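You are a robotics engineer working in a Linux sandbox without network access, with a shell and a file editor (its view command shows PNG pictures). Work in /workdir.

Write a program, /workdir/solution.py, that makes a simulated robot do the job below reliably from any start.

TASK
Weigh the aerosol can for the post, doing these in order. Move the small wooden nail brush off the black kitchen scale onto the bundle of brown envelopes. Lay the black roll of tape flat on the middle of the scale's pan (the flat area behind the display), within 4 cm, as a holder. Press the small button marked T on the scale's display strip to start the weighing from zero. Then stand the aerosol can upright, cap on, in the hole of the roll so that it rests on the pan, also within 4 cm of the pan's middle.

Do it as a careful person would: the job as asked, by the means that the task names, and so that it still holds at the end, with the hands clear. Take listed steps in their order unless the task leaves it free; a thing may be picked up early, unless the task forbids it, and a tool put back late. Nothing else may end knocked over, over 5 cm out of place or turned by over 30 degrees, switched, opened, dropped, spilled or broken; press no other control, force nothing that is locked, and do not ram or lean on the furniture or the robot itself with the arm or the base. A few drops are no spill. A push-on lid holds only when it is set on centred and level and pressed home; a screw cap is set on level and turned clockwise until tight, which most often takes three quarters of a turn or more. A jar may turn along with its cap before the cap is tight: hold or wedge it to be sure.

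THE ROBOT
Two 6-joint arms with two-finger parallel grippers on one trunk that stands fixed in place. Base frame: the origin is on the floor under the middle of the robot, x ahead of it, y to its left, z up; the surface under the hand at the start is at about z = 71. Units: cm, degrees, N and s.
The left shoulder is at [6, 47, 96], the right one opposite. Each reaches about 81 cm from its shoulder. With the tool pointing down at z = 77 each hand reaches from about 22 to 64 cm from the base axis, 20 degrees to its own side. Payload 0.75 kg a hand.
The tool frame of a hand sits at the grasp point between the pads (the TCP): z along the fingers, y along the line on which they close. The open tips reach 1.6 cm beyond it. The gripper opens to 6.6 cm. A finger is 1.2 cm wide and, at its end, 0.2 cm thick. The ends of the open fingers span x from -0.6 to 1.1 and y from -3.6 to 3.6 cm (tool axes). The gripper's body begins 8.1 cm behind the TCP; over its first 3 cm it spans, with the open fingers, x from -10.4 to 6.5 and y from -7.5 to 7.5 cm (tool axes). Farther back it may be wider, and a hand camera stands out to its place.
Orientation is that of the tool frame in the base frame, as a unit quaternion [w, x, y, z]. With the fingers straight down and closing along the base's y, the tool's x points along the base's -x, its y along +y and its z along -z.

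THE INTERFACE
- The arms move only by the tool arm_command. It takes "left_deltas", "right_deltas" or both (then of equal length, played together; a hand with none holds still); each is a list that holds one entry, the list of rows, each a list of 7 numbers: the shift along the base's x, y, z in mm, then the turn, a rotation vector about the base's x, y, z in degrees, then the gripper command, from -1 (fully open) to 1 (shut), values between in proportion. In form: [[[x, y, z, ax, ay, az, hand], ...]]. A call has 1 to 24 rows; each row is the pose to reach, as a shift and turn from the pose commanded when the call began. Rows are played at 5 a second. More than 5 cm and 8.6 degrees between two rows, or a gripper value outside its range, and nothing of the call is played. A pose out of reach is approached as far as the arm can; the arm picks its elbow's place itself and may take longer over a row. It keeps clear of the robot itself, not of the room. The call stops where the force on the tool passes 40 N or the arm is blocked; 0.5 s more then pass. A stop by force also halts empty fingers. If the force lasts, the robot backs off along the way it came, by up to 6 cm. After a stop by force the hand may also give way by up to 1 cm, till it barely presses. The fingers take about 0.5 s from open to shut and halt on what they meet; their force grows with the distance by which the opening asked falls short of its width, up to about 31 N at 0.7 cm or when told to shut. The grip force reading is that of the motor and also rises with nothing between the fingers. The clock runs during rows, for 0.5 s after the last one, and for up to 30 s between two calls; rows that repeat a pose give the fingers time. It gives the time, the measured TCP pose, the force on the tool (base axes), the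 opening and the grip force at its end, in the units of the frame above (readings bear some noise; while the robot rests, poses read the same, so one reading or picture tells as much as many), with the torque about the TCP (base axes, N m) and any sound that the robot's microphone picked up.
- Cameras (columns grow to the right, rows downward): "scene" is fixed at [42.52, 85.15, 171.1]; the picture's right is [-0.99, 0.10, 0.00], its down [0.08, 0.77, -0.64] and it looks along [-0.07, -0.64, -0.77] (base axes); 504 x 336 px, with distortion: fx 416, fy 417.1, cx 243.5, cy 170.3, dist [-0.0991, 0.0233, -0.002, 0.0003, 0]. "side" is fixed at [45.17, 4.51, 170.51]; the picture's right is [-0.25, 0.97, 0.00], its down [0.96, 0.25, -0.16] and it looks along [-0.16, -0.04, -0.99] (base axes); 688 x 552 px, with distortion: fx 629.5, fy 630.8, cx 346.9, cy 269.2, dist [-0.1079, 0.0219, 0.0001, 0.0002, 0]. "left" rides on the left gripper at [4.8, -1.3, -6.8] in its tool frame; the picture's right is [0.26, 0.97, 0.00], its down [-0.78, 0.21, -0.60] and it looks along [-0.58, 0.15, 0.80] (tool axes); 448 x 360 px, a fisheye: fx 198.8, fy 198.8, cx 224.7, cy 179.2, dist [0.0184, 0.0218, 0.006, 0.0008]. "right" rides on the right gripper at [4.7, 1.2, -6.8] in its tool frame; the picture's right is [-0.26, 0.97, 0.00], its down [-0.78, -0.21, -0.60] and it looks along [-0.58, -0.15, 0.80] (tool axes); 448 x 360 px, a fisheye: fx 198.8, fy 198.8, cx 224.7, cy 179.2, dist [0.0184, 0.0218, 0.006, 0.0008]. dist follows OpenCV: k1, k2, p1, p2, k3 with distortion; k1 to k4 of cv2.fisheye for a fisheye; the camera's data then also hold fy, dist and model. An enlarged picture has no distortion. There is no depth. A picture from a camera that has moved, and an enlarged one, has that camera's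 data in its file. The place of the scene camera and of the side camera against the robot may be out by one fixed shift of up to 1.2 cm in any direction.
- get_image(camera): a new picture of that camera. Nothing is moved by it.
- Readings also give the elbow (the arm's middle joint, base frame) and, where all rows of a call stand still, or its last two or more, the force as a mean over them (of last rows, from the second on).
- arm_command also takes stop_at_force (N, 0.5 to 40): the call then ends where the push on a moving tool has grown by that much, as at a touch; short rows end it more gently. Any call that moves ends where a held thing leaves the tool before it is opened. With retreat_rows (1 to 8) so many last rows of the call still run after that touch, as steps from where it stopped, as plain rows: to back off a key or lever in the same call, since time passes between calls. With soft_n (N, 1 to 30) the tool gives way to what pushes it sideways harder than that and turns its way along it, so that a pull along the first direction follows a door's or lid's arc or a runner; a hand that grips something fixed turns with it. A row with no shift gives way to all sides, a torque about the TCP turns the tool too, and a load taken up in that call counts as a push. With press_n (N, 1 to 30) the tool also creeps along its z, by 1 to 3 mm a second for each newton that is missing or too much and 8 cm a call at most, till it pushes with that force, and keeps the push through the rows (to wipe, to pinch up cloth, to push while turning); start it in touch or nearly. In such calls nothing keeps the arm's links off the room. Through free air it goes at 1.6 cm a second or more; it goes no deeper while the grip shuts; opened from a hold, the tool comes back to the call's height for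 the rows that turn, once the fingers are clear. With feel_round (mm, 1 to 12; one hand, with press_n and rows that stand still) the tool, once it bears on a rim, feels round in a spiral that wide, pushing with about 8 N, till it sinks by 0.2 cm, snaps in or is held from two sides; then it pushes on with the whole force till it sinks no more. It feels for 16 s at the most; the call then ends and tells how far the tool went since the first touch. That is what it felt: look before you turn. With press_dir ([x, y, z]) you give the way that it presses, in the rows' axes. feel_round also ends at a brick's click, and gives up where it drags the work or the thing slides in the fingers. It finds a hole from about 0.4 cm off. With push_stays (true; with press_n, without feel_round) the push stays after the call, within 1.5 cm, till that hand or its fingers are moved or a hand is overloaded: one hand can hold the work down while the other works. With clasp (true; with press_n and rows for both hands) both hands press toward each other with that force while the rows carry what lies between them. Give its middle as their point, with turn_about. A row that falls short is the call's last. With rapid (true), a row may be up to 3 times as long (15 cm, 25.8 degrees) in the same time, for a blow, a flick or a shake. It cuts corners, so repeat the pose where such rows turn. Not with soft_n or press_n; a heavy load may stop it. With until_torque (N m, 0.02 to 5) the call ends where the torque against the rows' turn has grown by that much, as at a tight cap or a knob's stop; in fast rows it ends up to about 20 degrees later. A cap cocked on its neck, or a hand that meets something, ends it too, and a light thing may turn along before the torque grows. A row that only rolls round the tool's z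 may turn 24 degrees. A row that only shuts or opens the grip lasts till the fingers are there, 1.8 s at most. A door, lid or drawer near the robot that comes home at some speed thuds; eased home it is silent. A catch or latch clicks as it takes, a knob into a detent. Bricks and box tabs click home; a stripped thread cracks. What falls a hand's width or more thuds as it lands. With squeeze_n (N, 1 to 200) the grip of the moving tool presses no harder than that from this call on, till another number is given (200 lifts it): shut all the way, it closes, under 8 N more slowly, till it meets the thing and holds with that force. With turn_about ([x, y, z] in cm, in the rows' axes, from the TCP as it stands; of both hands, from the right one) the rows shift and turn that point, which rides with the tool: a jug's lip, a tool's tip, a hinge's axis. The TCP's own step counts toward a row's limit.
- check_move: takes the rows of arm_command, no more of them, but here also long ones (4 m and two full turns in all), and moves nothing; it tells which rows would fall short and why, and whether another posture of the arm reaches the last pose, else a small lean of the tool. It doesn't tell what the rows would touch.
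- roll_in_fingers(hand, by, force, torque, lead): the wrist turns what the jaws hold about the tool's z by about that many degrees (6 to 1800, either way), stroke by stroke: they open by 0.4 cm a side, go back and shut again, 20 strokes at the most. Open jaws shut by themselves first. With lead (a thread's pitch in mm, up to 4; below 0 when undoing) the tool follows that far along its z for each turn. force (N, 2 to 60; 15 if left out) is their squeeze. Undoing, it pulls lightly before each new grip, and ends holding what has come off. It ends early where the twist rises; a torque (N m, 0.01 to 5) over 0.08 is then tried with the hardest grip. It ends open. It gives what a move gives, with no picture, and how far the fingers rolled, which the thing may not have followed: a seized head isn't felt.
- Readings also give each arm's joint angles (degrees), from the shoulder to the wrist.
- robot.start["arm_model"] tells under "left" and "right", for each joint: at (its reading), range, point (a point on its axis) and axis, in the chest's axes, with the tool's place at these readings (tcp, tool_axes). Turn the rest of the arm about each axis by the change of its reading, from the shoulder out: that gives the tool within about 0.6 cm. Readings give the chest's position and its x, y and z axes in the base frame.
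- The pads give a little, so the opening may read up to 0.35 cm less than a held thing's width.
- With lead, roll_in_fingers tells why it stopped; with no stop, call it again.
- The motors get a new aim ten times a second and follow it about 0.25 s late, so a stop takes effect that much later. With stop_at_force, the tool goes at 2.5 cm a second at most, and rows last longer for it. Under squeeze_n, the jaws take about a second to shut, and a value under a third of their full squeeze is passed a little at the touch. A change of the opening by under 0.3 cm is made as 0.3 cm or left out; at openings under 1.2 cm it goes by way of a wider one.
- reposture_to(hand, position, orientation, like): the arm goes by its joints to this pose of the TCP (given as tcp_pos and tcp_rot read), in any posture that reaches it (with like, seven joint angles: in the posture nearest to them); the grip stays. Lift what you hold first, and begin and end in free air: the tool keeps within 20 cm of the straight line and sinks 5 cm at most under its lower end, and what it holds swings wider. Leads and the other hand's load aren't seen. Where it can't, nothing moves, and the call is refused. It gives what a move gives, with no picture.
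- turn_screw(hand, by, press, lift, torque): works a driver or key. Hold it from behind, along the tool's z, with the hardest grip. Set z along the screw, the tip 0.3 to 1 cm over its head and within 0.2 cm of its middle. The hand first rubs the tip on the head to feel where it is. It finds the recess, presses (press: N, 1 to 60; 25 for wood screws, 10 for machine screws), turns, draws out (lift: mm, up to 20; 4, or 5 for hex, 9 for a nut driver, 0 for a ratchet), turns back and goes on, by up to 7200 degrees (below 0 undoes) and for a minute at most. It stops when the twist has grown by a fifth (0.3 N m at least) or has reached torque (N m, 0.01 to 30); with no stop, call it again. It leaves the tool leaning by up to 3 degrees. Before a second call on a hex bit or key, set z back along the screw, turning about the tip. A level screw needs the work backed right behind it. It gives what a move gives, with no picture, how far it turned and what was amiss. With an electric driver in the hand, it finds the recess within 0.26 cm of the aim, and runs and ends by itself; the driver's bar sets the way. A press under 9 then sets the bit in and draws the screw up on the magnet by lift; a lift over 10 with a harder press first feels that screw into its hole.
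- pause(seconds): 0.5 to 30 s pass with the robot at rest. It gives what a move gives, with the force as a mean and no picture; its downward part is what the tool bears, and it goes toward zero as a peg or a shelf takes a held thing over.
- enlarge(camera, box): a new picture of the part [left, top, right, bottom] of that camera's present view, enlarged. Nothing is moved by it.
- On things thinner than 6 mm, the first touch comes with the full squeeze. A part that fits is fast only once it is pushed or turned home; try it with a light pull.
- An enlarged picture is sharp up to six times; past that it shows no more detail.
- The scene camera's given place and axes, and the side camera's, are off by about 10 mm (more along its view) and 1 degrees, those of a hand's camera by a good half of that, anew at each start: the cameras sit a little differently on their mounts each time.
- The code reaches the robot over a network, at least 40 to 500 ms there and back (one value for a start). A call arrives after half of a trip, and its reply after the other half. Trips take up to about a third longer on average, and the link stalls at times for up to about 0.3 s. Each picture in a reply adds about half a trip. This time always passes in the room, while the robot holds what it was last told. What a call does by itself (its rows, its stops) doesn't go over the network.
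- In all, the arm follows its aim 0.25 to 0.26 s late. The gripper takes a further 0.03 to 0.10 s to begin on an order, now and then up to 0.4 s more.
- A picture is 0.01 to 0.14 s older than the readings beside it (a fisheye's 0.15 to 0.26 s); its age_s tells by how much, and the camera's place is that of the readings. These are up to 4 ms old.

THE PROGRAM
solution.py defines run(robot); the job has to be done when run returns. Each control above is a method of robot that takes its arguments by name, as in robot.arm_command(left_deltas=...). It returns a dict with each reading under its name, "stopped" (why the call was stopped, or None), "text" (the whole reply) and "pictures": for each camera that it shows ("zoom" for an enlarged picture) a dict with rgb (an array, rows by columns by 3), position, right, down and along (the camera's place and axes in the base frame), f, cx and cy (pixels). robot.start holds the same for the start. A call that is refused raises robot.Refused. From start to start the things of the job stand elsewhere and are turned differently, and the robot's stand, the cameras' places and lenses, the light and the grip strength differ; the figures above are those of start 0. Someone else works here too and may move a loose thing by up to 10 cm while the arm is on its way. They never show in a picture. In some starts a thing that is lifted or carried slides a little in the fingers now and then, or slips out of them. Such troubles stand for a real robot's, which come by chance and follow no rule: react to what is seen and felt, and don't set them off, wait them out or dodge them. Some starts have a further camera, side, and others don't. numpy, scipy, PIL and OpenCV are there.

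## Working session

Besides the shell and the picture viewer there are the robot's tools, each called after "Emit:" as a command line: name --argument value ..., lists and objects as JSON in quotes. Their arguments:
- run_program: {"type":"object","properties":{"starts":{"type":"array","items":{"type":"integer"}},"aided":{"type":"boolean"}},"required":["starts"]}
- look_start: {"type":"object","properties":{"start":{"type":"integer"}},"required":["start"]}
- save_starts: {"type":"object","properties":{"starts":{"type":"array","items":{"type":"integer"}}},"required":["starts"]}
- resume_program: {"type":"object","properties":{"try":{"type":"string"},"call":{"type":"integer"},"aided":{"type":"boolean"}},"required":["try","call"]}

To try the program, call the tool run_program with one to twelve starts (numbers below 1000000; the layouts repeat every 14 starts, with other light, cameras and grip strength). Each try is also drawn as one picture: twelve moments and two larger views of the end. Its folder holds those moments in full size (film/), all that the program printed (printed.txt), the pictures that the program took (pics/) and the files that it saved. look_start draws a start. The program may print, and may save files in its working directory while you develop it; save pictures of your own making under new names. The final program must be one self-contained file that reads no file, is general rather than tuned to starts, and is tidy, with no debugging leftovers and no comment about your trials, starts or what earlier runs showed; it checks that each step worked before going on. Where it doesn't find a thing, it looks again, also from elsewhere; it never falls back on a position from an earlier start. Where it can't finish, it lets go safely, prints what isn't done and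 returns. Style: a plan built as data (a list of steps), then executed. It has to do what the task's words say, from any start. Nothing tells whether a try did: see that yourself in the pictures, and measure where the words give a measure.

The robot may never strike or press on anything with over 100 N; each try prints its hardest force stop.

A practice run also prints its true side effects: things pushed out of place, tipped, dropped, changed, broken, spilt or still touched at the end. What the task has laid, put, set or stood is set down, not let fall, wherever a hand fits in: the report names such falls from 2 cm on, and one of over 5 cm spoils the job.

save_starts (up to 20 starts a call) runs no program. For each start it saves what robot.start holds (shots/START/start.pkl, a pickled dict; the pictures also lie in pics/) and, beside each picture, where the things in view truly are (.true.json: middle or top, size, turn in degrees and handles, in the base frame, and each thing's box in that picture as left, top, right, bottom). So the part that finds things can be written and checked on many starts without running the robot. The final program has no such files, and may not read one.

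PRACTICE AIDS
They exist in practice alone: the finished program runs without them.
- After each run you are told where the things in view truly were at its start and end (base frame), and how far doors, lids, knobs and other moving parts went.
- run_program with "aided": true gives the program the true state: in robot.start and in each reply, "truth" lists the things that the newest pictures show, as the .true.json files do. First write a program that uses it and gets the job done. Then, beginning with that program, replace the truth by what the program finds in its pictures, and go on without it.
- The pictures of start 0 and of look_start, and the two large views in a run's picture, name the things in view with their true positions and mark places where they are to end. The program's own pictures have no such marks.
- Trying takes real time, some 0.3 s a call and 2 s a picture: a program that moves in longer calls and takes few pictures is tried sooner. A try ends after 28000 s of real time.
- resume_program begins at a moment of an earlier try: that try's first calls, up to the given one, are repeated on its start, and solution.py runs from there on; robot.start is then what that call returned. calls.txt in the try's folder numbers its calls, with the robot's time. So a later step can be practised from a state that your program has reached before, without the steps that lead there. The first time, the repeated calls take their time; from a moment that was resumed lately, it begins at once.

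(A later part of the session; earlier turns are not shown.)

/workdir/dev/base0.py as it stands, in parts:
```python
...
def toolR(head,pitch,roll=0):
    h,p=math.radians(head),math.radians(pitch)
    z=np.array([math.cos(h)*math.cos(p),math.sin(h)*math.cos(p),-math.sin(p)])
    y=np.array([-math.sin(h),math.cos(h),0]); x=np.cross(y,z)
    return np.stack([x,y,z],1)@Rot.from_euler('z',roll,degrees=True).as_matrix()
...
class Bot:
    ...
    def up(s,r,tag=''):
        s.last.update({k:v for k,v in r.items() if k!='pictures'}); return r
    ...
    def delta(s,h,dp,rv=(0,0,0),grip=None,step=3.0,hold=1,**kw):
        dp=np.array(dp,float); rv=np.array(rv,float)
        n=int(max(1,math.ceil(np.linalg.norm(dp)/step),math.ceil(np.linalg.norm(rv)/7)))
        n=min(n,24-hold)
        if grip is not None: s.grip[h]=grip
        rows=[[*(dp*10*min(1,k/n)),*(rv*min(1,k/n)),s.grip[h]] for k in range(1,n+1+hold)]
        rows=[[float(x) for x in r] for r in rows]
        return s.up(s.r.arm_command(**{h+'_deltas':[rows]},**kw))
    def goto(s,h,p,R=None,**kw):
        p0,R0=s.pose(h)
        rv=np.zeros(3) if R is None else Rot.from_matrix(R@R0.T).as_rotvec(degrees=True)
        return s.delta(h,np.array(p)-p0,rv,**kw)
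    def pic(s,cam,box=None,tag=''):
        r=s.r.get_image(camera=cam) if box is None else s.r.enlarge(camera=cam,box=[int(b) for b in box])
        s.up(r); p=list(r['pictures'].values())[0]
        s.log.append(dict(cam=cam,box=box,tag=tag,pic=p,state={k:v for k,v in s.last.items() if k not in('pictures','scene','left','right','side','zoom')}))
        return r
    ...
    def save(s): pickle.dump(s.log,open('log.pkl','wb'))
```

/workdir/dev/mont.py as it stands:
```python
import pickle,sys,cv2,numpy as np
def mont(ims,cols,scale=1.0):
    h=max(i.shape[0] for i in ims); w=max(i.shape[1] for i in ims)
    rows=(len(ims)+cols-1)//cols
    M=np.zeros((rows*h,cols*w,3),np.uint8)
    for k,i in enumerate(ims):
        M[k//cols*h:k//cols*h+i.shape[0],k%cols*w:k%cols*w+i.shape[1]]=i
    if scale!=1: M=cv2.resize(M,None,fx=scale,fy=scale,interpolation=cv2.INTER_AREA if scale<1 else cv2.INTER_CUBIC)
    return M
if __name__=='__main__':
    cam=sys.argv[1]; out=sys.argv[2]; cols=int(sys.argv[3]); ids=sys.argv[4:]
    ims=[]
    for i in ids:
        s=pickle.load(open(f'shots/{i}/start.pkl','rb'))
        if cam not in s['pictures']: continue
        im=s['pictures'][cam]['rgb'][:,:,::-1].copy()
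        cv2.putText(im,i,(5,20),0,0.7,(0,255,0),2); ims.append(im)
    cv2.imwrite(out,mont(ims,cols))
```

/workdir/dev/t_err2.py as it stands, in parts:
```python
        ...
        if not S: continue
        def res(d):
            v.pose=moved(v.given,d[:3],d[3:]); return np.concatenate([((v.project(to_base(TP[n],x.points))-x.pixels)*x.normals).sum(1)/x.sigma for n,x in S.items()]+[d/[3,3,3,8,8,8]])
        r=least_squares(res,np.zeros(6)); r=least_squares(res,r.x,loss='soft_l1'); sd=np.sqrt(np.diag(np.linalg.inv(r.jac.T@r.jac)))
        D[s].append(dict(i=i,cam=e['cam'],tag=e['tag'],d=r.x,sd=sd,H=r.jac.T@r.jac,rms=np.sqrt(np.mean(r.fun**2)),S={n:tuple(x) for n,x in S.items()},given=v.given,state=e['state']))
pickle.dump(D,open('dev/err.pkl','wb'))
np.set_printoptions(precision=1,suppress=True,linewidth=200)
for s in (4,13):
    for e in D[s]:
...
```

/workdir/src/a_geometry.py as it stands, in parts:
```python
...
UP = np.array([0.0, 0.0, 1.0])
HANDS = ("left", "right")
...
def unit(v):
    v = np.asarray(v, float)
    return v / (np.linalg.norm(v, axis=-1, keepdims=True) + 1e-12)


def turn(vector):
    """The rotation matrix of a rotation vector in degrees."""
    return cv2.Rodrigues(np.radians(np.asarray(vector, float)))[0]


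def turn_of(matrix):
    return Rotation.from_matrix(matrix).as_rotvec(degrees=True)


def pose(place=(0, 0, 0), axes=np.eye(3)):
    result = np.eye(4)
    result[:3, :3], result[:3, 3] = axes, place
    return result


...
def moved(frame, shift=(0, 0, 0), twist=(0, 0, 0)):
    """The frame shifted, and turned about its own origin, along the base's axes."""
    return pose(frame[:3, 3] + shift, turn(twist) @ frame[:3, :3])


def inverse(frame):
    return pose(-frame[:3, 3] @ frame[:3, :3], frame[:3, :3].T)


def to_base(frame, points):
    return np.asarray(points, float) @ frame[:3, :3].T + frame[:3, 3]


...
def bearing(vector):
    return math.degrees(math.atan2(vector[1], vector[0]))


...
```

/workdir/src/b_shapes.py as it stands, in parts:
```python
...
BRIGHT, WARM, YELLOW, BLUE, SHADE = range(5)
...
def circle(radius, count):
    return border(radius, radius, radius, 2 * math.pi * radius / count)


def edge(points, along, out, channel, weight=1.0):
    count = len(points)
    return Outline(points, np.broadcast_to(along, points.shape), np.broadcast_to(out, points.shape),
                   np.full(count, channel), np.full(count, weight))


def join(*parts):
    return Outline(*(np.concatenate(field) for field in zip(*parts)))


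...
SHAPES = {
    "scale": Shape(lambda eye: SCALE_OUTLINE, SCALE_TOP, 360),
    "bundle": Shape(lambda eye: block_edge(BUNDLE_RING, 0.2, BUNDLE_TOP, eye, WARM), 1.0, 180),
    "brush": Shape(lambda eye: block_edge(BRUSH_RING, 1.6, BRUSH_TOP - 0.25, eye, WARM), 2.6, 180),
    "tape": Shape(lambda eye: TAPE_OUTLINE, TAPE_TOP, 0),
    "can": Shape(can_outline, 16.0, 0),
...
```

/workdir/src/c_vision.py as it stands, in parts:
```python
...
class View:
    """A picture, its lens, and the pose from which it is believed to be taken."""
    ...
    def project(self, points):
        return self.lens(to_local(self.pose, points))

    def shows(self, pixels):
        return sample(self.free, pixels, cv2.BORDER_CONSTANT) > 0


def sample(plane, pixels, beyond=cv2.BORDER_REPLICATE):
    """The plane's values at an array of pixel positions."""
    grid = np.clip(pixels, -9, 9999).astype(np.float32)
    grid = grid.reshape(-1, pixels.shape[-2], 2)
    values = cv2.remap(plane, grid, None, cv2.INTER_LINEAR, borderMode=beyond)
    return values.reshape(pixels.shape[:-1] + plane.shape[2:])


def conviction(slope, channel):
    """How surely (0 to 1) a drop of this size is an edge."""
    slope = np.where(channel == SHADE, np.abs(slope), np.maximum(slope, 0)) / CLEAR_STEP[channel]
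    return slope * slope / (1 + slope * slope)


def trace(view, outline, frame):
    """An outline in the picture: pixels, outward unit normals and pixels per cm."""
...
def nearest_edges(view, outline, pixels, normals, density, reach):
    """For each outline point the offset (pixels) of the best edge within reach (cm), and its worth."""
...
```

```bash
cd /workdir; python3 - <<'E'
s=open('dev/t_err2.py').read()
s=s.replace("        def res(d):","""        TQ={}
        for n,x in S.items():
            dy=bearing(x.pose[:3,0])-bearing(TP[n][:3,0]); per=SHAPES[n].period
            TQ[n]=moved(TP[n],twist=UP*(dy if per==0 else per*round(dy/per)))
        def res(d):""").replace("to_base(TP[n],x.points)","to_base(TQ[n],x.points)").replace("dict(i=i,","dict(i=i,TQ=TQ,").replace("for s in (4,13):","for s in (4,):")
open('dev/t_err2.py','w').write(s)
E
python3 dev/t_err2.py
cat > dev/t_err3.py <<'E'
exec(open('dev/t_err.py').read().split("if __name__")[0])
np.set_printoptions(precision=2,suppress=True,linewidth=200)
D=pickle.load(open('dev/err.pkl','rb'))
def fk(m,q):
    T=np.eye(4); pts=[];axs=[]
    for k in (0,1,3,4,5,6):
        p=to_base(T,np.array(m['point'][k])+[0,0,96]); a=T[:3,:3]@unit(m['axis'][k]); pts.append(p); axs.append(a)
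        R=turn(a*(q[k]-m['at'][k])); T=pose(p-R@p,R)@T
    return np.array(pts),np.array(axs),to_base(T,np.array(m['tcp'])+[0,0,96])
for s in D:
    M=pickle.load(open(f'runs/003_start{s}/meta.pkl','rb'))
    for h in HANDS:
        m=M['start']['arm_model'][h]; E=[e for e in D[s] if e['cam']==h and e['rms']<1.2 and e['sd'][3:].max()<.6]
        A=[];b=[];W=[]
        for e in E:
            pts,axs,tcp=fk(m,e['state'][h+'_joint angles']); c=e['given'][:3,3]; Rt=e['given'][:3,:3]
            J=np.vstack([np.radians(np.cross(axs,c-pts)).T,axs.T]); Z=np.zeros((3,3))
            A.append(np.hstack([J,np.block([[Rt,Z],[Z,Rt]]),np.vstack([np.eye(3),Z])])); b.append(e['d']); W.append(np.linalg.inv(np.linalg.inv(e['H'])+np.diag([.1,.1,.1,.2,.2,.2])**2))
        pr=np.array([3]*6+[.4]*3+[.4]*3+[.5]*3)
        H=sum(a.T@w@a for a,w in zip(A,W))+np.diag(pr**-2.); x=np.linalg.solve(H,sum(a.T@w@y for a,w,y in zip(A,W,b)))
        r=np.array([y-a@x for a,y in zip(A,b)])
        print(s,h,len(E),'joint',x[:6],'eye',x[6:12],'base',x[12:],'res',r.std(0))
E
python3 dev/t_err3.py
```

```text
4 side [-0.4  0.  -0.7 -0.  -0.5 -0.1] 0.7003450784551213
4 scene [-0.8  0.  -1.4 -0.3 -0.5 -0. ] 0.5385144165567104
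4 left0 dtcp [-0.2  0.6 -0.5] rot [ 1.8  1.7 -2.8] sd 0.3 rms 0.6 [ 43   4 100   0  76  43]
4 left1 dtcp [-0.2  0.5 -0.4] rot [ 1.9  1.6 -2.6] sd 0.2 rms 0.5 [ 43  11 104   0  64  60]
4 left2 dtcp [-0.1  0.7 -0.5] rot [ 2.1  1.6 -2.8] sd 0.2 rms 0.5 [48 12 91  0 77 24]
4 left3 dtcp [-0.1  0.3 -0.6] rot [ 2.5  2.  -3.3] sd 0.2 rms 0.6 [44 36 55  0 89 59]
4 left4 dtcp [-0.1  0.7 -0.5] rot [ 2.   1.7 -3. ] sd 0.2 rms 0.6 [46 37 59  1 87  8]
4 left5 dtcp [-0.2  0.6 -0.5] rot [ 1.8  1.6 -2.7] sd 0.2 rms 0.4 [ 40  20  90   1  70 -10]
4 left6 dtcp [-0.1  0.7 -0.4] rot [ 2.1  1.8 -2.9] sd 0.2 rms 0.8 [51 18 86 -2 77 42]
4 left7 dtcp [-0.3  0.5 -0.7] rot [ 2.2  1.3 -2.5] sd 0.2 rms 0.5 [44  8 99  2 73  4]
4 left8 dtcp [ 0.2  0.8 -0.8] rot [ 3.3  0.7 -2.3] sd 0.2 rms 0.8 [ 54  16  97 -11  49  30]
4 left9 dtcp [ 0.2  0.7 -1. ] rot [ 2.7  0.5 -2.6] sd 0.2 rms 0.7 [49 27 97  4 30 -6]
4 left11 dtcp [ 0.   0.7 -0.7] rot [ 2.7  1.1 -2.6] sd 0.2 rms 0.8 [51 24 92 -3 58 27]
4 left12 dtcp [ 0.1  0.6 -1. ] rot [ 2.9  0.6 -2.4] sd 0.2 rms 1.0 [ 46  22 100   2  30  -2]
4 left13 dtcp [0.3 0.9 3. ] rot [7.2 1.3 2.2] sd 3.6 rms 0.6 [ 54   1 126 -82   6  86]
4 left15 dtcp [ 0.1  1.  -0.8] rot [ 1.9  1.  -3. ] sd 0.2 rms 0.6 [53 34 70  0 73 -1]
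4 right0 dtcp [ 0.5  0.7 -0.4] rot [ 1.4  0.4 -0.8] sd 0.3 rms 0.6 [56 26 68  0 86 15]
4 right1 dtcp [ 0.5  0.4 -0.4] rot [ 0.7  0.  -0.4] sd 0.1 rms 0.6 [54 44 40  0 96 66]
4 right2 dtcp [ 0.6  0.6 -0.4] rot [ 1.   0.4 -0.9] sd 0.2 rms 0.6 [58 34 69  0 80 42]
4 right3 dtcp [ 0.3  0.9 -0.4] rot [ 1.3  0.2 -0.8] sd 0.1 rms 0.7 [59 24 86  2 70 10]
4 right4 dtcp [ 0.5  0.3 -0.4] rot [ 0.8  0.  -0.8] sd 0.1 rms 0.7 [57 29 81 -2 70 76]
4 right5 dtcp [ 0.5  0.7 -0.3] rot [ 1.1  0.4 -0.7] sd 0.2 rms 0.6 [62 39 55  0 87 35]
4 right6 dtcp [ 0.6  0.4 -0.4] rot [ 0.7  0.  -0.8] sd 0.2 rms 0.8 [62 39 63  0 78 74]
4 right7 dtcp [ 0.5  0.3 -0.5] rot [ 0.9 -0.3 -0.7] sd 0.1 rms 0.6 [49 23 77  0 81 66]
4 right8 dtcp [ 0.7  0.5 -0.2] rot [ 1.3  0.  -0.4] sd 0.2 rms 0.6 [ 55  16  88 -14  59  42]
4 right9 dtcp [ 0.6  0.7 -0.2] rot [ 1.   0.4 -1. ] sd 0.1 rms 0.6 [61 42 66  0 70 36]
4 right10 dtcp [ 0.4  0.9 -0.1] rot [ 1.3  0.3 -0.7] sd 0.2 rms 0.7 [64 29 75 -4 62 14]
4 right11 dtcp [ 0.3  1.  -0.2] rot [ 1.  -0.2 -0.8] sd 0.2 rms 0.7 [57 32 68 -4 66 16]
4 right12 dtcp [0.6 1.  0.2] rot [ 1.2  0.2 -1.1] sd 0.2 rms 0.5 [ 57   8 125 -15  13  19]
4 right13 dtcp [ 0.5  0.8 -0.2] rot [ 1.4  0.2 -0.9] sd 0.2 rms 0.5 [ 58   7 102  -7  54  20]
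4 right14 dtcp [0.1 0.7 0.2] rot [ 1.1  0.2 -0.8] sd 0.2 rms 1.0 [ 59  10 115 -59  17  71]
4 right15 dtcp [0.6 1.1 0.1] rot [ 0.7  0.3 -0.9] sd 0.4 rms 0.4 [59 21 96 -4 44 10]
2 left 11 joint [ 0.69  2.87 -2.76 -3.75  1.3   0.86] eye [ 0.38  1.24 -0.51 -0.22  0.63  0.41] base [-0.94 -0.03 -0.24] res [0.33 0.59 0.43 1.12 0.75 0.76]
2 right 9 joint [-0.36 -0.14 -0.45  1.18 -2.57 -0.88] eye [ 0.09  0.07 -0.42 -0.21  0.37  0.25] base [-1.19 -0.26 -0.41] res [0.18 0.11 0.21 0.3  0.48 0.21]
3 left 11 joint [-0.47 -0.45  0.09  0.66 -0.67  0.04] eye [-0.34 -0.73  0.11  0.07  0.2   0.18] base [-0.62 -0.21 -0.7 ] res [0.04 0.09 0.13 0.17 0.13 0.11]
3 right 7 joint [-0.1  -0.32  0.29  1.73  1.61 -0.87] eye [ 0.33  0.17  0.4  -0.45 -0.08 -0.11] base [ 0.86  0.19 -0.33] res [0.13 0.16 0.17 0.3  0.3  0.17]
4 left 13 joint [-0.37  0.17  0.2  -0.04  2.18 -3.14] eye [ 0.11 -0.34  0.03 -0.12  0.15  0.17] base [ 0.49 -0.31 -0.08] res [0.07 0.12 0.08 0.22 0.13 0.2 ]
4 right 16 joint [-0.32 -0.12  0.06  0.87 -0.58  0.28] eye [ 0.14  0.22  0.59 -0.32  0.02  0.01] base [-0.12  0.32 -0.13] res [0.13 0.1  0.08 0.17 0.23 0.12]
6 left 10 joint [-0.84 -1.34  1.28  1.02  0.25 -1.81] eye [-0.03 -0.22 -0.08 -0.55  0.12  0.12] base [-0.01 -0.22 -0.43] res [0.16 0.14 0.1  0.15 0.19 0.21]
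6 right 11 joint [-0.11  2.6  -2.16 -1.45  1.28 -2.31] eye [-0.3   0.02  0.45 -0.03  0.6   0.44] base [ 0.1  -0.06  0.68] res [0.17 0.09 0.2  0.47 0.51 0.17]
13 left 14 joint [-1.29  0.37  0.01  2.66  0.83 -0.71] eye [ 0.03 -0.17  0.29 -0.26  0.09  0.08] base [0.16 0.01 0.24] res [0.13 0.19 0.16 0.44 0.31 0.25]
13 right 14 joint [-0.42  0.22  0.19  0.79 -0.76  2.76] eye [ 0.27  0.29  0.26 -0.51 -0.19 -0.11] base [-0.12 -0.19 -0.08] res [0.23 0.3  0.1  0.31 0.29 0.22]
```

```bash
cd /workdir
cat > dev/t_f.py <<'E'
exec(open('dev/t_err.py').read().split("if __name__")[0])
ims=[]
for s,h in ((4,'right'),(4,'left')):
    L=pickle.load(open(f'runs/003_start{s}/log.pkl','rb'))
    for i,e in enumerate(L):
        if e['cam']==h and e['tag'].startswith('fing'):
            im=e['pic']['rgb'][:,:,::-1]; im=np.clip(255*(im/160.)**0.7,0,255).astype(np.uint8); ims.append(cv2.resize(im,None,fx=1.34,fy=1.34,interpolation=cv2.INTER_CUBIC)); print(i,h,e['state'][h+'_opening'],im.shape,e['pic']['f'],e['pic']['cx'],e['pic']['cy'])
cv2.imwrite('view/a.png',mont(ims,3))
from scipy.spatial.transform import Rotation
for s in range(0,20,2):
    st=pickle.load(open(f'shots/{s}/start.pkl','rb')); o=[]
    for h in HANDS:
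        q=st[h+'_tcp_rot']; T=pose(st[h+'_tcp_pos'],Rotation.from_quat(q[1:]+q[:1]).as_matrix()); E=inverse(T)@View(st['pictures'][h]).given
        o+=[np.round(E[:3,3],2),np.round(E[:3,2],2)]
    print(s,*o,st['pictures'][h]['f'])
E
python3 dev/t_f.py
```

```text
35 right 6.6 (448, 448, 3) 265.8 234.6 261.2
37 right 3.3 (448, 448, 3) 265.8 234.6 261.2
39 right 0.0 (448, 448, 3) 265.8 234.6 261.2
14 left 6.6 (448, 448, 3) 265.8 234.6 261.2
16 left 3.3 (448, 448, 3) 265.8 234.6 261.2
18 left 0.0 (448, 448, 3) 265.8 234.6 261.2
0 [ 4.65 -1.32 -6.89] [-0.58  0.16  0.8 ] [ 4.94  1.23 -6.76] [-0.58 -0.15  0.8 ] 198.8
2 [ 4.75 -1.34 -6.9 ] [-0.58  0.15  0.8 ] [ 4.67  1.45 -6.74] [-0.58 -0.15  0.8 ] 198.8
4 [ 4.71 -1.22 -6.9 ] [-0.58  0.16  0.8 ] [ 4.8   1.06 -6.76] [-0.58 -0.15  0.8 ] 198.8
6 [ 4.68 -1.26 -6.9 ] [-0.58  0.15  0.8 ] [ 4.87  1.13 -6.76] [-0.58 -0.15  0.8 ] 198.8
8 [ 4.84 -1.24 -6.87] [-0.58  0.15  0.8 ] [ 4.82  1.35 -6.61] [-0.58 -0.15  0.8 ] 198.8
10 [ 4.81 -1.2  -6.87] [-0.58  0.16  0.8 ] [ 4.64  1.08 -6.76] [-0.58 -0.15  0.8 ] 198.8
12 [ 4.83 -1.23 -6.85] [-0.58  0.15  0.8 ] [ 4.63  1.2  -6.75] [-0.58 -0.15  0.8 ] 198.8
14 [ 4.81 -1.26 -6.89] [-0.58  0.15  0.8 ] [ 4.54  1.23 -6.78] [-0.58 -0.15  0.8 ] 198.8
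16 [ 4.76 -1.31 -6.91] [-0.58  0.15  0.8 ] [ 4.71  1.46 -6.8 ] [-0.58 -0.15  0.8 ] 198.8
18 [ 4.71 -1.2  -6.88] [-0.58  0.15  0.8 ] [ 4.97  1.17 -6.65] [-0.58 -0.15  0.8 ] 198.8
```

View /workdir/view/a.png

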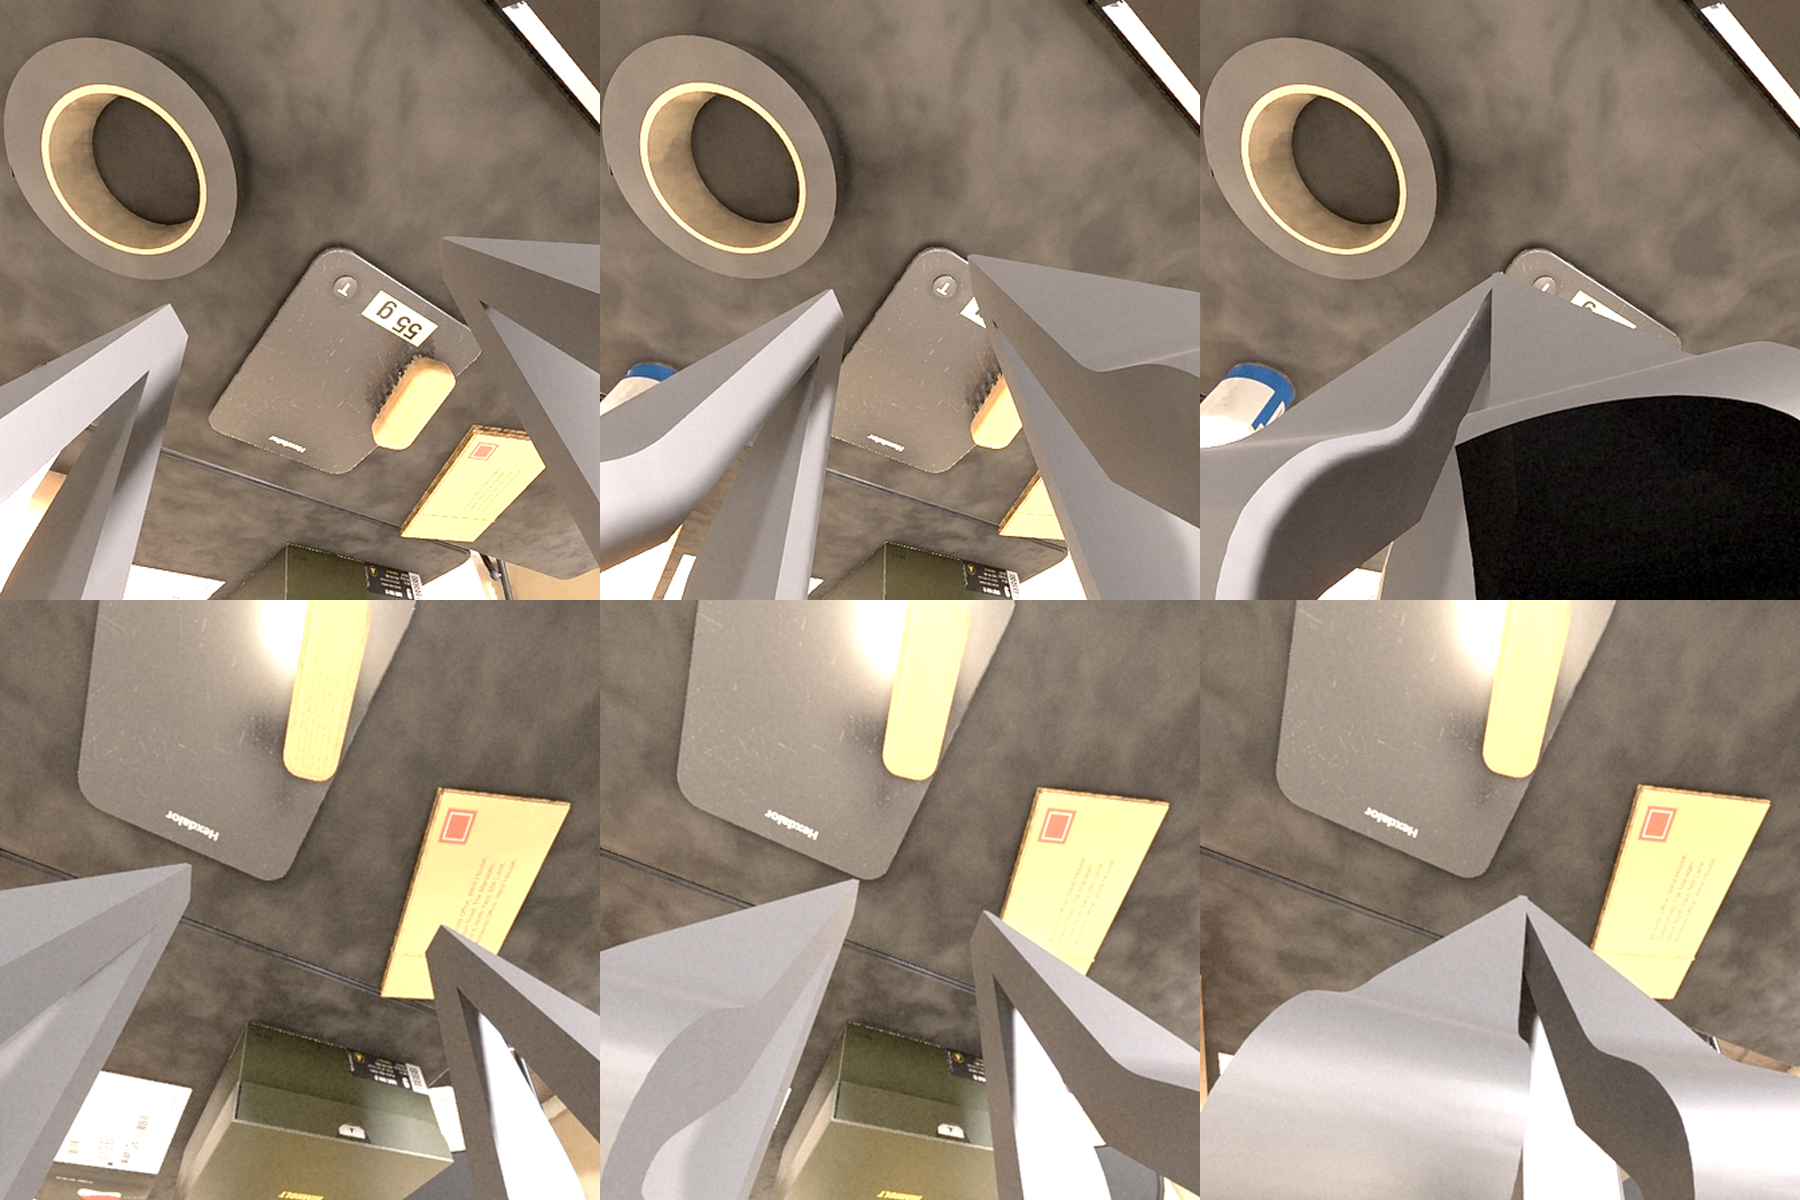

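```bash
cd /workdir; cat > dev/t_f2.py <<'E'
exec(open('dev/t_err.py').read().split("if __name__")[0])
from scipy.optimize import least_squares
np.set_printoptions(precision=2,suppress=True,linewidth=200)
def tool(st,h):
    q=st[h+'_tcp_rot']; return pose(st[h+'_tcp_pos'],Rotation.from_quat(list(q[1:])+list(q[:1])).as_matrix())
L=pickle.load(open(f'runs/003_start4/log.pkl','rb'))
for e in L[31:52:3]:
    E=inverse(tool(e['state'],'right'))@View(e['pic']).given; print(E[:3,3],turn_of(E[:3,:3]))
# manual points: (index, side, kind, pixel)
obs=[(35,-1,'a',168,305),(35,-1,'b',187,335),(35,-1,'A',0,398),(35,-1,'B',121,600),(37,-1,'a',232,289),(37,-1,'b',246,318),(37,-1,'A',75,372),(37,-1,'B',232,600),
(35,1,'a',444,237),(35,1,'b',443,268),(35,1,'A',600,246),(35,1,'B',600,505),(37,1,'a',369,255),(37,1,'b',368,284),(37,1,'A',600,291),(37,1,'B',546,600),
(39,-1,'A',110,425),(39,1,'A',480,354),
(14,-1,'a',190,263),(14,-1,'b',190,297),(14,-1,'A',0,299),(14,-1,'B',7,600),(14,1,'a',442,325),(14,1,'b',425,356),(14,1,'A',600,421),(14,1,'B',494,600),
(16,-1,'a',257,279),(16,-1,'A',0,347),(16,-1,'B',100,600),(16,1,'a',387,310),(16,1,'b',371,340),(16,1,'A',600,445),(16,1,'B',394,600),(18,-1,'A',150,391),(18,1,'A',495,425)]
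V={i:View(L[i]['pic']) for i in set(o[0] for o in obs)}
def res(p):
    xa,ya,xb,dax,day,dbx=p[:6]; r=[]
    for i,sg,k,u,v in obs:
        h=L[i]['cam']; d=p[6:12] if h=='right' else p[12:18]; st=L[i]['state']; vw=V[i]
        vw.pose=moved(inverse(tool(st,h))@vw.given,d[:3],d[3:]); o=st[h+'_opening']/2
        px=(np.array([u,v])+.5)/1.34-.5
        a=np.array([xa,sg*(o+ya),1.6]); b=np.array([xb,sg*o,1.6])
        if k in 'ab': r+=list(vw.project(a if k=='a' else b)-px)
        else:
            p0=a if k=='A' else b; dd=np.array([dax,sg*day,-1]) if k=='A' else np.array([dbx,0,-1])
            q0,q1=vw.project(p0),vw.project(p0+2*dd); n=unit(q1-q0)[::-1]*[1,-1]; r.append((px-q0)@n)
    return np.r_[r,p[6:]/np.tile([.3,.3,.3,.35,.35,.35],2),(xa+xb)/.05]
r=least_squares(res,np.r_[.6,.1,-.6,.2,.4,-.2,np.zeros(12)]); print(r.x, np.round(r.fun,1))
E
python3 dev/t_f2.py
```

```text
[ 4.93  1.13 -6.77] [-25.74 -33.2  100.77]
[ 4.91  1.16 -6.74] [-25.71 -33.25 100.8 ]
[ 4.94  1.17 -6.74] [-25.83 -33.35 100.76]
[ 4.74  1.03 -6.73] [-25.77 -33.17 100.79]
[ 4.73  1.05 -6.74] [-25.6  -33.32 100.73]
[ 4.95  1.17 -6.84] [-25.8  -33.28 100.78]
[ 4.94  1.15 -6.82] [-25.73 -33.34 100.68]
[ 0.45  0.05 -0.43  0.28  0.28 -0.08 -0.89 -0.75  0.44 -4.62 -1.33 -2.06 -0.2   0.6   0.19  3.21  1.26  2.24] [  1.6  -0.1   0.4  -1.5   3.3   3.8   1.6   0.    1.6   0.3 -10.4   1.4  -0.8   0.2  -1.4   2.8  -4.9 -10.2   2.6  -0.2   5.    2.9  -4.6  23.9  -7.9  -7.5  -1.4   3.3  -0.5   1.3  10.3   9.5  -0.7
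  -0.1   0.9  -4.   -6.3  -2.2  -3.    2.2   6.2 -29.4  -4.3   0.8  -1.4  -1.5   5.2   0.9   1.4  14.7  -3.   -2.5   1.5 -13.2  -3.8  -5.9  -0.7   2.    0.6   9.2   3.6   6.4   0.3]
```

```bash
cd /workdir; python3 - <<'E'
s=open('dev/t_f2.py').read()
s=s.replace("for e in L[31:52:3]:","for e in []:").replace("np.array([dbx,0,-1])","np.array([dbx,sg*p[18],-1])").replace("p[6:]/np.tile","p[6:18]/np.tile").replace("np.zeros(12)]","np.zeros(13),1]").replace("st[h+'_opening']/2","st[h+'_opening']/2*p[19]")
open('dev/t_f2.py','w').write(s)
E
python3 dev/t_f2.py
```

```text
[ 0.47  0.04 -0.46  0.23  0.37 -0.49 -0.73 -0.22  0.07 -2.24 -1.34 -0.53  0.05  0.03 -0.3   1.1   1.2   0.79  0.2   1.07] [  0.5   0.2  -0.4  -1.1   0.9  -9.3  -0.3   0.1   0.1   0.6  -9.5  14.5  -0.1  -1.7   0.4   1.8  -3.5  -0.4   1.   -1.    4.8   2.5   0.9   4.    3.1  -2.5   0.    2.3  -0.2   0.6   7.    3.8  -0.2
  -0.    1.4  -4.1  -4.7   8.8  -0.4   1.8  -0.4  -6.7  -2.6   0.9   0.1  -1.5   3.3 -10.8  -1.5   4.5  -2.4  -0.7   0.2  -6.4  -3.8  -1.5   0.2   0.1  -1.    3.1   3.4   2.3   0.2]
```

```bash
cd /workdir; cat > dev/t_f3.py <<'E'
exec(open('dev/t_err.py').read().split("if __name__")[0])
from scipy.optimize import least_squares
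np.set_printoptions(precision=2,suppress=True,linewidth=200)
def tool(st,h):
    q=st[h+'_tcp_rot']; return pose(st[h+'_tcp_pos'],Rotation.from_quat(list(q[1:])+list(q[:1])).as_matrix())
G=[]
for s in (2,3,4,6,13):
    L=pickle.load(open(f'runs/003_start{s}/log.pkl','rb'))
    for h in HANDS:
        g=[]
        for e in L:
            if e['cam']==h and e['tag'].startswith('fing'):
                v=View(e['pic']); v.given=inverse(tool(e['state'],h))@v.given; v.pose=v.given; v.o=e['state'][h+'_opening']/2; g.append(v)
        G.append(g)
ZS=np.array([1.6,.6,-.6,-2.])
def outl(m,o):
    A=np.c_[m[0:4],m[4:8],ZS]; B=np.c_[m[8:12],m[12:16],ZS]; parts=[]
    t=np.linspace(1.5,-1.9,18)
    for sg in (-1,1):
        for W,out in ((A,(1,0,0)),(B,(-1,0,0))):
            if W is B and o<3: continue
            P=np.c_[np.interp(-t,-ZS,W[:,0]),sg*(o*m[16]+np.interp(-t,-ZS,W[:,1])),t]
            parts.append(edge(P,unit(np.gradient(P,axis=0)),np.array(out,float),SHADE))
        if o>3:
            u=np.linspace(.2,.8,4)[:,None]; P=(A[0]*[1,0,1]+[0,B[0,1],0])*u+B[0]*(1-u); P[:,1]=sg*(P[:,1]+o*m[16]); parts.append(edge(P,np.array([1.,0,0]),UP,SHADE,2))
    return join(*parts)
d=1.6-ZS
m=np.r_[.47+.23*d,.08+.37*d,-.46-.3*d,.05+.1*d,1.0]; m0=m.copy(); E=np.zeros((10,6))
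for it,reach in enumerate((.5,.5,.4,.3,.3,.2,.15,.1,.1,.07)):
    C=[]
    for k,g in enumerate(G):
        for v in g:
            v.pose=moved(v.given,E[k,:3],E[k,3:]); o=outl(m,v.o); px,n,den=trace(v,o,np.eye(4)); off,w=nearest_edges(v,o,px,n,den,reach)
            C.append((k,v,px+n*off[:,None],n,w*v.shows(px)*o.weight))
    def res(p):
        m=p[:17]; E=p[17:].reshape(10,6); r=[]
        for k,v,f,n,w in C:
            v.pose=moved(v.given,E[k,:3],E[k,3:]); r.append(((v.project(outl(m,v.o).points)-f)*n).sum(1)*w/max(1,reach*10))
        return np.r_[np.concatenate(r),(E/[.4,.4,.4,.5,.5,.5]).ravel(),(m-m0)/np.r_[[.5]*16,.03],(m[0]+m[8])/.05]
    r=least_squares(res,np.r_[m,E.ravel()],loss='cauchy',max_nfev=8); m=r.x[:17]; E=r.x[17:].reshape(10,6)
print(m[:16].reshape(4,4),m[16]); print(E); print(np.median(np.abs(r.fun)))
ims=[]
for k in (0,3,4,7):
    for v in G[k]:
        v.pose=moved(v.given,E[k,:3],E[k,3:]); im=np.clip(255*(v.rgb[:,:,::-1]/160.)**0.7,0,255).astype(np.uint8).copy()
        for p in v.project(outl(m,v.o).points): cv2.circle(im,tuple(np.round(p).astype(int)),1,(0,0,255),-1)
        ims.append(im[130:400])
cv2.imwrite('view/a.png',mont(ims,3))
E
time python3 dev/t_f3.py
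```

```text
[[ 0.52  0.64  0.83  1.06]
 [ 0.04  0.57  1.07  1.65]
 [-0.52 -0.73 -1.13 -2.02]
 [-0.2  -0.16 -0.07  0.19]] 1.0585143104411718
[[  0.51   1.67   0.85   4.13  -8.8    6.42]
 [ -0.58  -0.02  -0.11  -0.27   2.32  -0.67]
 [ -1.02  -0.12   1.42   0.47   4.23  -3.3 ]
 [  0.28  -0.41  -0.23  -0.38   0.05   0.08]
 [ -0.43  -0.08   0.19   0.08   2.61   0.28]
 [  0.11   0.09  -0.26   0.48  -0.12   3.26]
 [ -0.4   -0.05  -0.35  -0.07   1.99  -0.51]
 [  0.23  -2.41   0.99  -9.78  -4.81 -13.81]
 [ -0.9    0.11   0.19  -0.54   2.76  -0.22]
 [  0.17  -0.9    1.49  -0.25  -8.84  -5.24]]
0.16294059131174876
real	0m31.627s
user	0m38.557s
sys	0m0.288s
```

View /workdir/view/a.png

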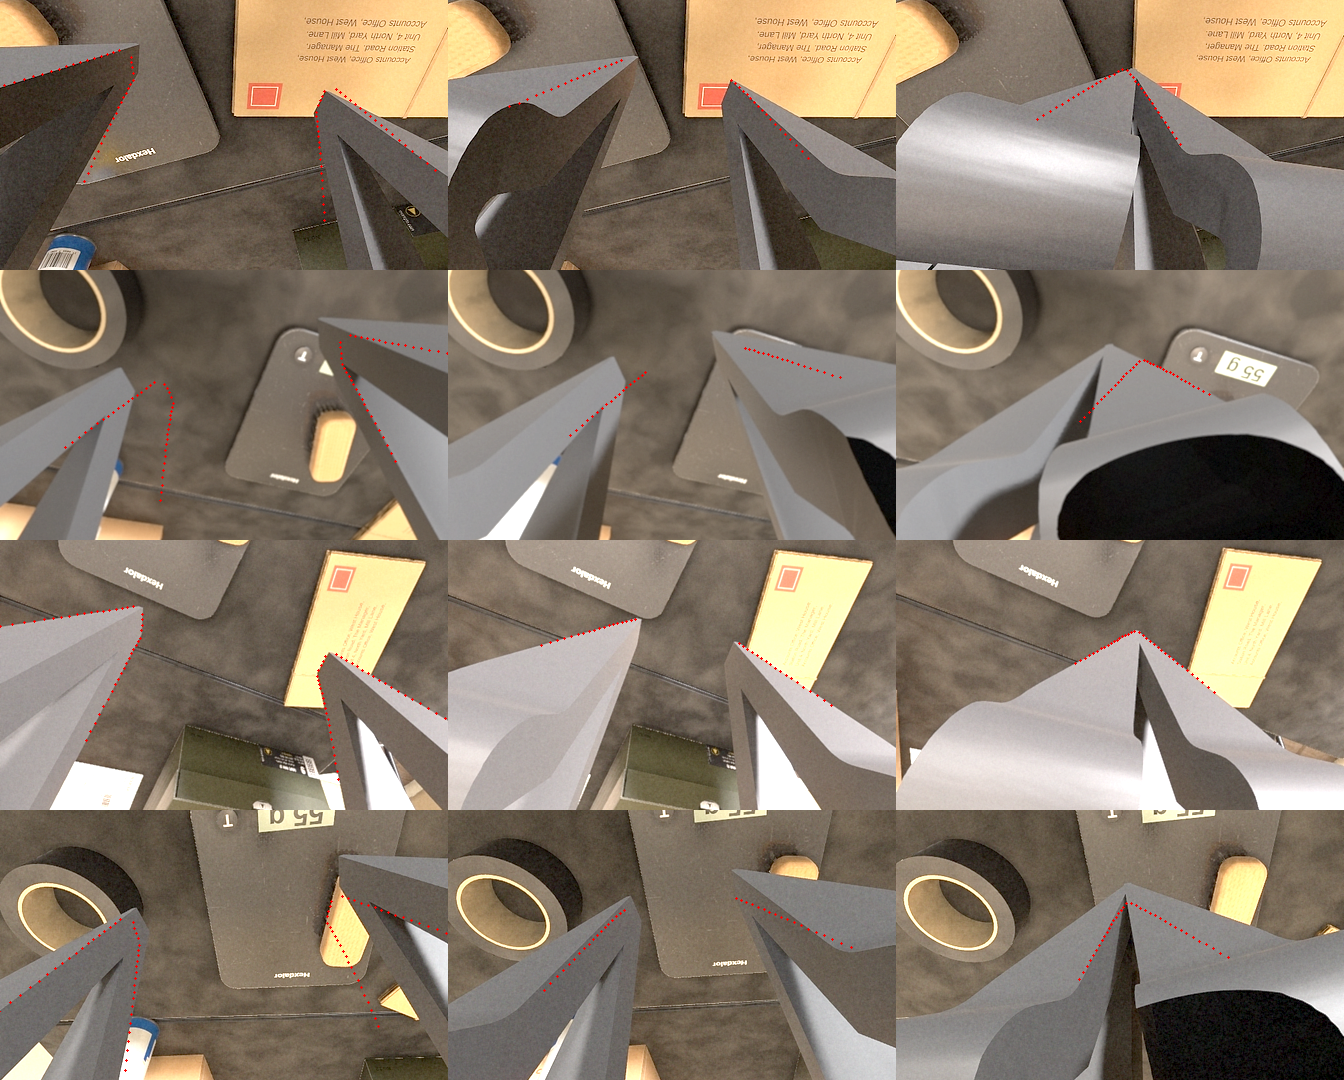

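```bash
cd /workdir; python3 - <<'E'
s=open('dev/t_f3.py').read()
head=s.split("d=1.6-ZS")[0]; tail="ims=[]"+s.split("ims=[]")[1]
mid='''
d=1.6-ZS
m=np.r_[.5+.15*d,.1+.42*d,-.5-.3*d,.0+.05*d,1.0]; m0=m.copy(); E=np.zeros((10,6))
def glob(g,m):
    sh=np.stack(np.meshgrid(*[np.arange(-1.3,1.31,.065)]*3),-1).reshape(-1,3); sc=0
    for v in g:
        v.pose=v.given; o=outl(m,v.o); px,n,den=trace(v,o,np.eye(4)); pl=cv2.GaussianBlur(v.planes[SHADE],(0,0),1.0)
        for a in range(0,1):
            P=v.project(o.points[None]-sh[:,None])
            c=np.concatenate([conviction(sample(pl,Q-n)-sample(pl,Q+n),np.array(SHADE))@o.weight for Q in np.array_split(P,4)])
        sc=sc+c
    k=sc.argmax(); return sh[k],sc[k]
def joint(ks,reaches):
  global m,E
  for reach in reaches:
    C=[]
    for k in ks:
        for v in G[k]:
            v.pose=moved(v.given,E[k,:3],E[k,3:]); o=outl(m,v.o); px,n,den=trace(v,o,np.eye(4)); off,w=nearest_edges(v,o,px,n,den,reach)
            C.append((k,v,px+n*off[:,None],n,w*v.shows(px)*o.weight))
    def res(p):
        m=p[:17]; E=p[17:].reshape(10,6); r=[]
        for k,v,f,n,w in C:
            v.pose=moved(v.given,E[k,:3],E[k,3:]); r.append(((v.project(outl(m,v.o).points)-f)*n).sum(1)*w/max(1,reach*10))
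        r=np.concatenate(r); r=np.sign(r)*np.sqrt(np.log1p(r*r))
        return np.r_[r,(E/[.4,.4,.4,.35,.35,.35]).ravel(),(m-m0)/np.r_[[.5]*16,.03],(m[0]+m[8])/.05]
    r=least_squares(res,np.r_[m,E.ravel()],max_nfev=8); m=r.x[:17]; E=r.x[17:].reshape(10,6)
  print(m[:16].reshape(4,4),m[16]); print(np.sqrt(np.mean(r.fun**2)))
for rep in range(3):
    for k in range(10):
        t,sc=glob(G[k],m); E[k]=np.r_[t,0,0,0]; print(k,t,round(sc),end='; ')
    joint(range(10) if rep else (4,5),(.2,.15,.1,.07))
print(E)
'''
open('dev/t_f3.py','w').write(head+mid+tail)
E
time python3 dev/t_f3.py
```

```text
0 [-0.78  0.32 -0.2 ] 118; 1 [-0.78 -0.13  0.97] 85; 2 [ 0.13 -0.52  0.78] 115; 3 [-0.98  0.52  0.39] 119; 4 [-0.2  -0.07  0.32] 138; 5 [-1.24  0.13  0.52] 102; 6 [-0.2  -0.   -0.26] 119; 7 [-1.11 -0.13  0.32] 89; 8 [-0.65  0.19  0.39] 101; 9 [-1.04 -0.13  0.19] 130; [[ 0.5   0.72  0.96  1.26]
 [ 0.12  0.54  1.06  1.65]
 [-0.5  -0.82 -1.26 -1.73]
 [-0.12 -0.04  0.08  0.21]] 1.0512779373967243
0.315245068350195
0 [-0.65  0.32 -0.2 ] 151; 1 [-0.59 -0.07  0.84] 99; 2 [ 0.32 -0.52  0.71] 146; 3 [-0.78  0.58  0.26] 140; 4 [-0.   -0.13  0.26] 155; 5 [-1.04  0.19  0.39] 131; 6 [-0.   -0.   -0.39] 132; 7 [-0.98 -0.13  0.32] 106; 8 [-0.46  0.19  0.26] 130; 9 [-0.85 -0.07  0.06] 150; [[ 0.53  0.74  0.97  1.26]
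 [ 0.09  0.51  1.04  1.65]
 [-0.5  -0.88 -1.29 -1.78]
 [-0.16 -0.05  0.05  0.19]] 1.0947310270374095
0.4368930565753789
0 [-0.46  0.26 -0.59] 152; 1 [-0.13  0.13 -0.2 ] 100; 2 [ 0.45 -0.59  0.52] 148; 3 [-0.65  0.58 -0.07] 142; 4 [ 0.13 -0.2  -0.  ] 156; 5 [-0.91  0.26  0.13] 129; 6 [ 0.19 -0.   -0.72] 133; 7 [-0.85 -0.07 -0.  ] 113; 8 [-0.33  0.13 -0.07] 130; 9 [-0.72 -0.07 -0.2 ] 152; [[ 0.52  0.72  0.96  1.25]
 [ 0.11  0.53  1.06  1.67]
 [-0.49 -0.87 -1.28 -1.77]
 [-0.19 -0.09  0.02  0.15]] 1.094426181497303
0.44002931045180466
[[-0.56  0.2  -0.45 -0.52  0.27 -0.08]
 [-0.09  0.05 -0.24 -0.11  0.04 -0.59]
 [ 0.43 -0.59  0.51  0.23  0.21 -0.29]
 [-0.69  0.55  0.12  0.02 -0.   -0.29]
 [ 0.12 -0.11  0.07  0.18  0.03  0.32]
 [-0.96  0.18  0.22  0.05  0.08 -0.39]
 [ 0.14 -0.05 -0.49  0.15 -0.36 -0.37]
 [-0.87 -0.    0.09  0.08 -0.1   0.53]
 [-0.37  0.09  0.05 -0.36  0.14 -0.15]
 [-0.72 -0.05 -0.1   0.14 -0.22 -0.08]]
real	0m47.174s
user	1m2.489s
sys	0m4.543s
```

```bash
cd /workdir
cat > dev/e3.py <<'E'
def run(robot):
    b=Bot(robot); T={t['name']:t for t in robot.start['truth']}
    rng=np.random.default_rng(1); calls=[]
    ac=robot.arm_command
    class P:
        def __getattr__(s,n):
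            f=getattr(robot,n)
            if not callable(f): return f
            def g(**kw):
                r=f(**kw); calls.append((n,kw,{k:v for k,v in r.items() if k not in('pictures','truth','scene','side','left','right','zoom')})); return r
            return g
    b.r=P(); calls.append(('start',{}, {k:v for k,v in robot.start.items() if k not in('pictures','truth','scene','side','left','right')}))
    h='right'
    b.goto('left',[25,45,103],toolR(0,90))
    b.goto(h,[36,-18,100],toolR(20,80))
    for k in range(30):
        if k%3==0: b.goto(h,[rng.uniform(28,40),rng.uniform(-22,-2),rng.uniform(83,95)],toolR(rng.uniform(10,60),rng.uniform(65,90)))
        else: b.delta(h,rng.normal(0,1.0,3))
    # touch the table
    b.goto(h,[34,-14,82],toolR(40,90),grip=1); b.goto(h,[34,-14,77],toolR(40,90))
    b.delta(h,[0,0,-7],step=.5,stop_at_force=5); b.delta(h,[0,0,0]); b.delta(h,[0,0,-1]); b.delta(h,[0,0,-1]); b.delta(h,[0,0,2]); b.delta(h,[0,0,2]); b.delta(h,[0,0,4])
    b.delta(h,[0,0,-9],step=.5,stop_at_force=8); b.delta(h,[0,0,5]);b.delta(h,[0,0,-8],step=.5,stop_at_force=3); b.delta(h,[0,0,8])
    bt=np.array(T['kitchen scale tare button']['centre'])
    b.goto(h,bt+[0,0,8],toolR(40,90))
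    for z in (5,3.5,2.8): b.goto(h,bt+[0,0,z],toolR(40,90))
    b.pic(h,None,'pre'); sd=robot.start['pictures']['scene']; u,v=project(sd,bt); box=[u-42,v-28,u+42,v+28]; b.pic('scene',box,'pre')
    b.delta(h,[0,0,0],hold=4,press_n=6); b.pic('scene',box,'6'); b.pic(h,None,'6')
    b.delta(h,[0,0,4]); b.pic('scene',box,'after')
    b.goto(h,[30,-25,100],toolR(40,70),grip=-1)
    try:
        R=toolR(42,15); q=Rot.from_matrix(R).as_quat()
        b.up(b.r.reposture_to(hand=h,position=[38,-18,102],orientation=[float(q[3]),*map(float,q[:3])],like=[42,-20,0,140,0,-30,0]))
    except robot.Refused as e: calls.append(('refused',str(e),{}))
    for k in range(12):
        if k%3==0:
            p=np.array([rng.uniform(36,46),rng.uniform(-8,6),rng.uniform(88,98)])
            if k==0: p[2]=102
            b.goto(h,p,toolR(np.degrees(np.arctan2(p[1]+47,p[0]-6)),15)); b.pic(h,None,'side')
        else: b.delta(h,rng.normal(0,1.0,3))
    pickle.dump(calls,open('calls.pkl','wb')); b.save()
E
cat dev/base0.py dev/e3.py > solution.py
```

```text
(no output)
```

Emit:
run_program --starts '[2]' --aided true

```text
start 2: the program ran to its end; ended at 97 s after 74 calls; force stops 0; side effects: none; picture: runs/004_start2/film.png
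truly, at the start (base frame, cm): nail brush middle [43.5, -3.1, 74.5], turned 95.0 degrees; bundle of envelopes middle [53.3, 22.5, 71.7], turned -109.0 degrees; duct tape middle [41.4, -29.4, 73.4], turned 97.0 degrees; kitchen scale pan top [48.8, 0.0, 72.8], turned -90.0 degrees; kitchen scale tare button middle [38.4, -5.5, 72.9], slid to -0.0 (shut 0.0, open 0.2); air freshener can middle [69.4, -17.2, 80.7], turned 128.0 degrees; kitchen scale middle [47.0, 0.0, 71.9], turned -90.0 degrees; lid middle [69.4, -17.2, 90.0], turned 128.0 degrees; front short carton flap middle [82.5, -27.1, 85.5], turned to -0.0 degrees (shut 0.0, open 160.0)
truly, at the end (base frame, cm): nail brush middle [43.5, -3.1, 74.5], turned 95.0 degrees; bundle of envelopes middle [53.3, 22.5, 71.7], turned -109.0 degrees; duct tape middle [41.4, -29.4, 73.4], turned 97.0 degrees; kitchen scale pan top [48.8, 0.0, 72.8], turned -90.0 degrees; kitchen scale tare button middle [38.4, -5.5, 72.9], slid to -0.0 (shut 0.0, open 0.2); air freshener can middle [69.4, -17.2, 80.7], turned 128.0 degrees; kitchen scale middle [47.0, 0.0, 71.9], turned -90.0 degrees; lid middle [69.4, -17.2, 90.0], turned 128.0 degrees
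truly, parts that move: kitchen scale tare button slides from 0 (shut) to 2 (open) mm: -0 at the start, -0 to 0.5 on the way, -0 at the end; front short carton flap turns from 0 (shut) to 160 (open) degrees: -0 at the start, -0 to -0 on the way, -0 at the end
```

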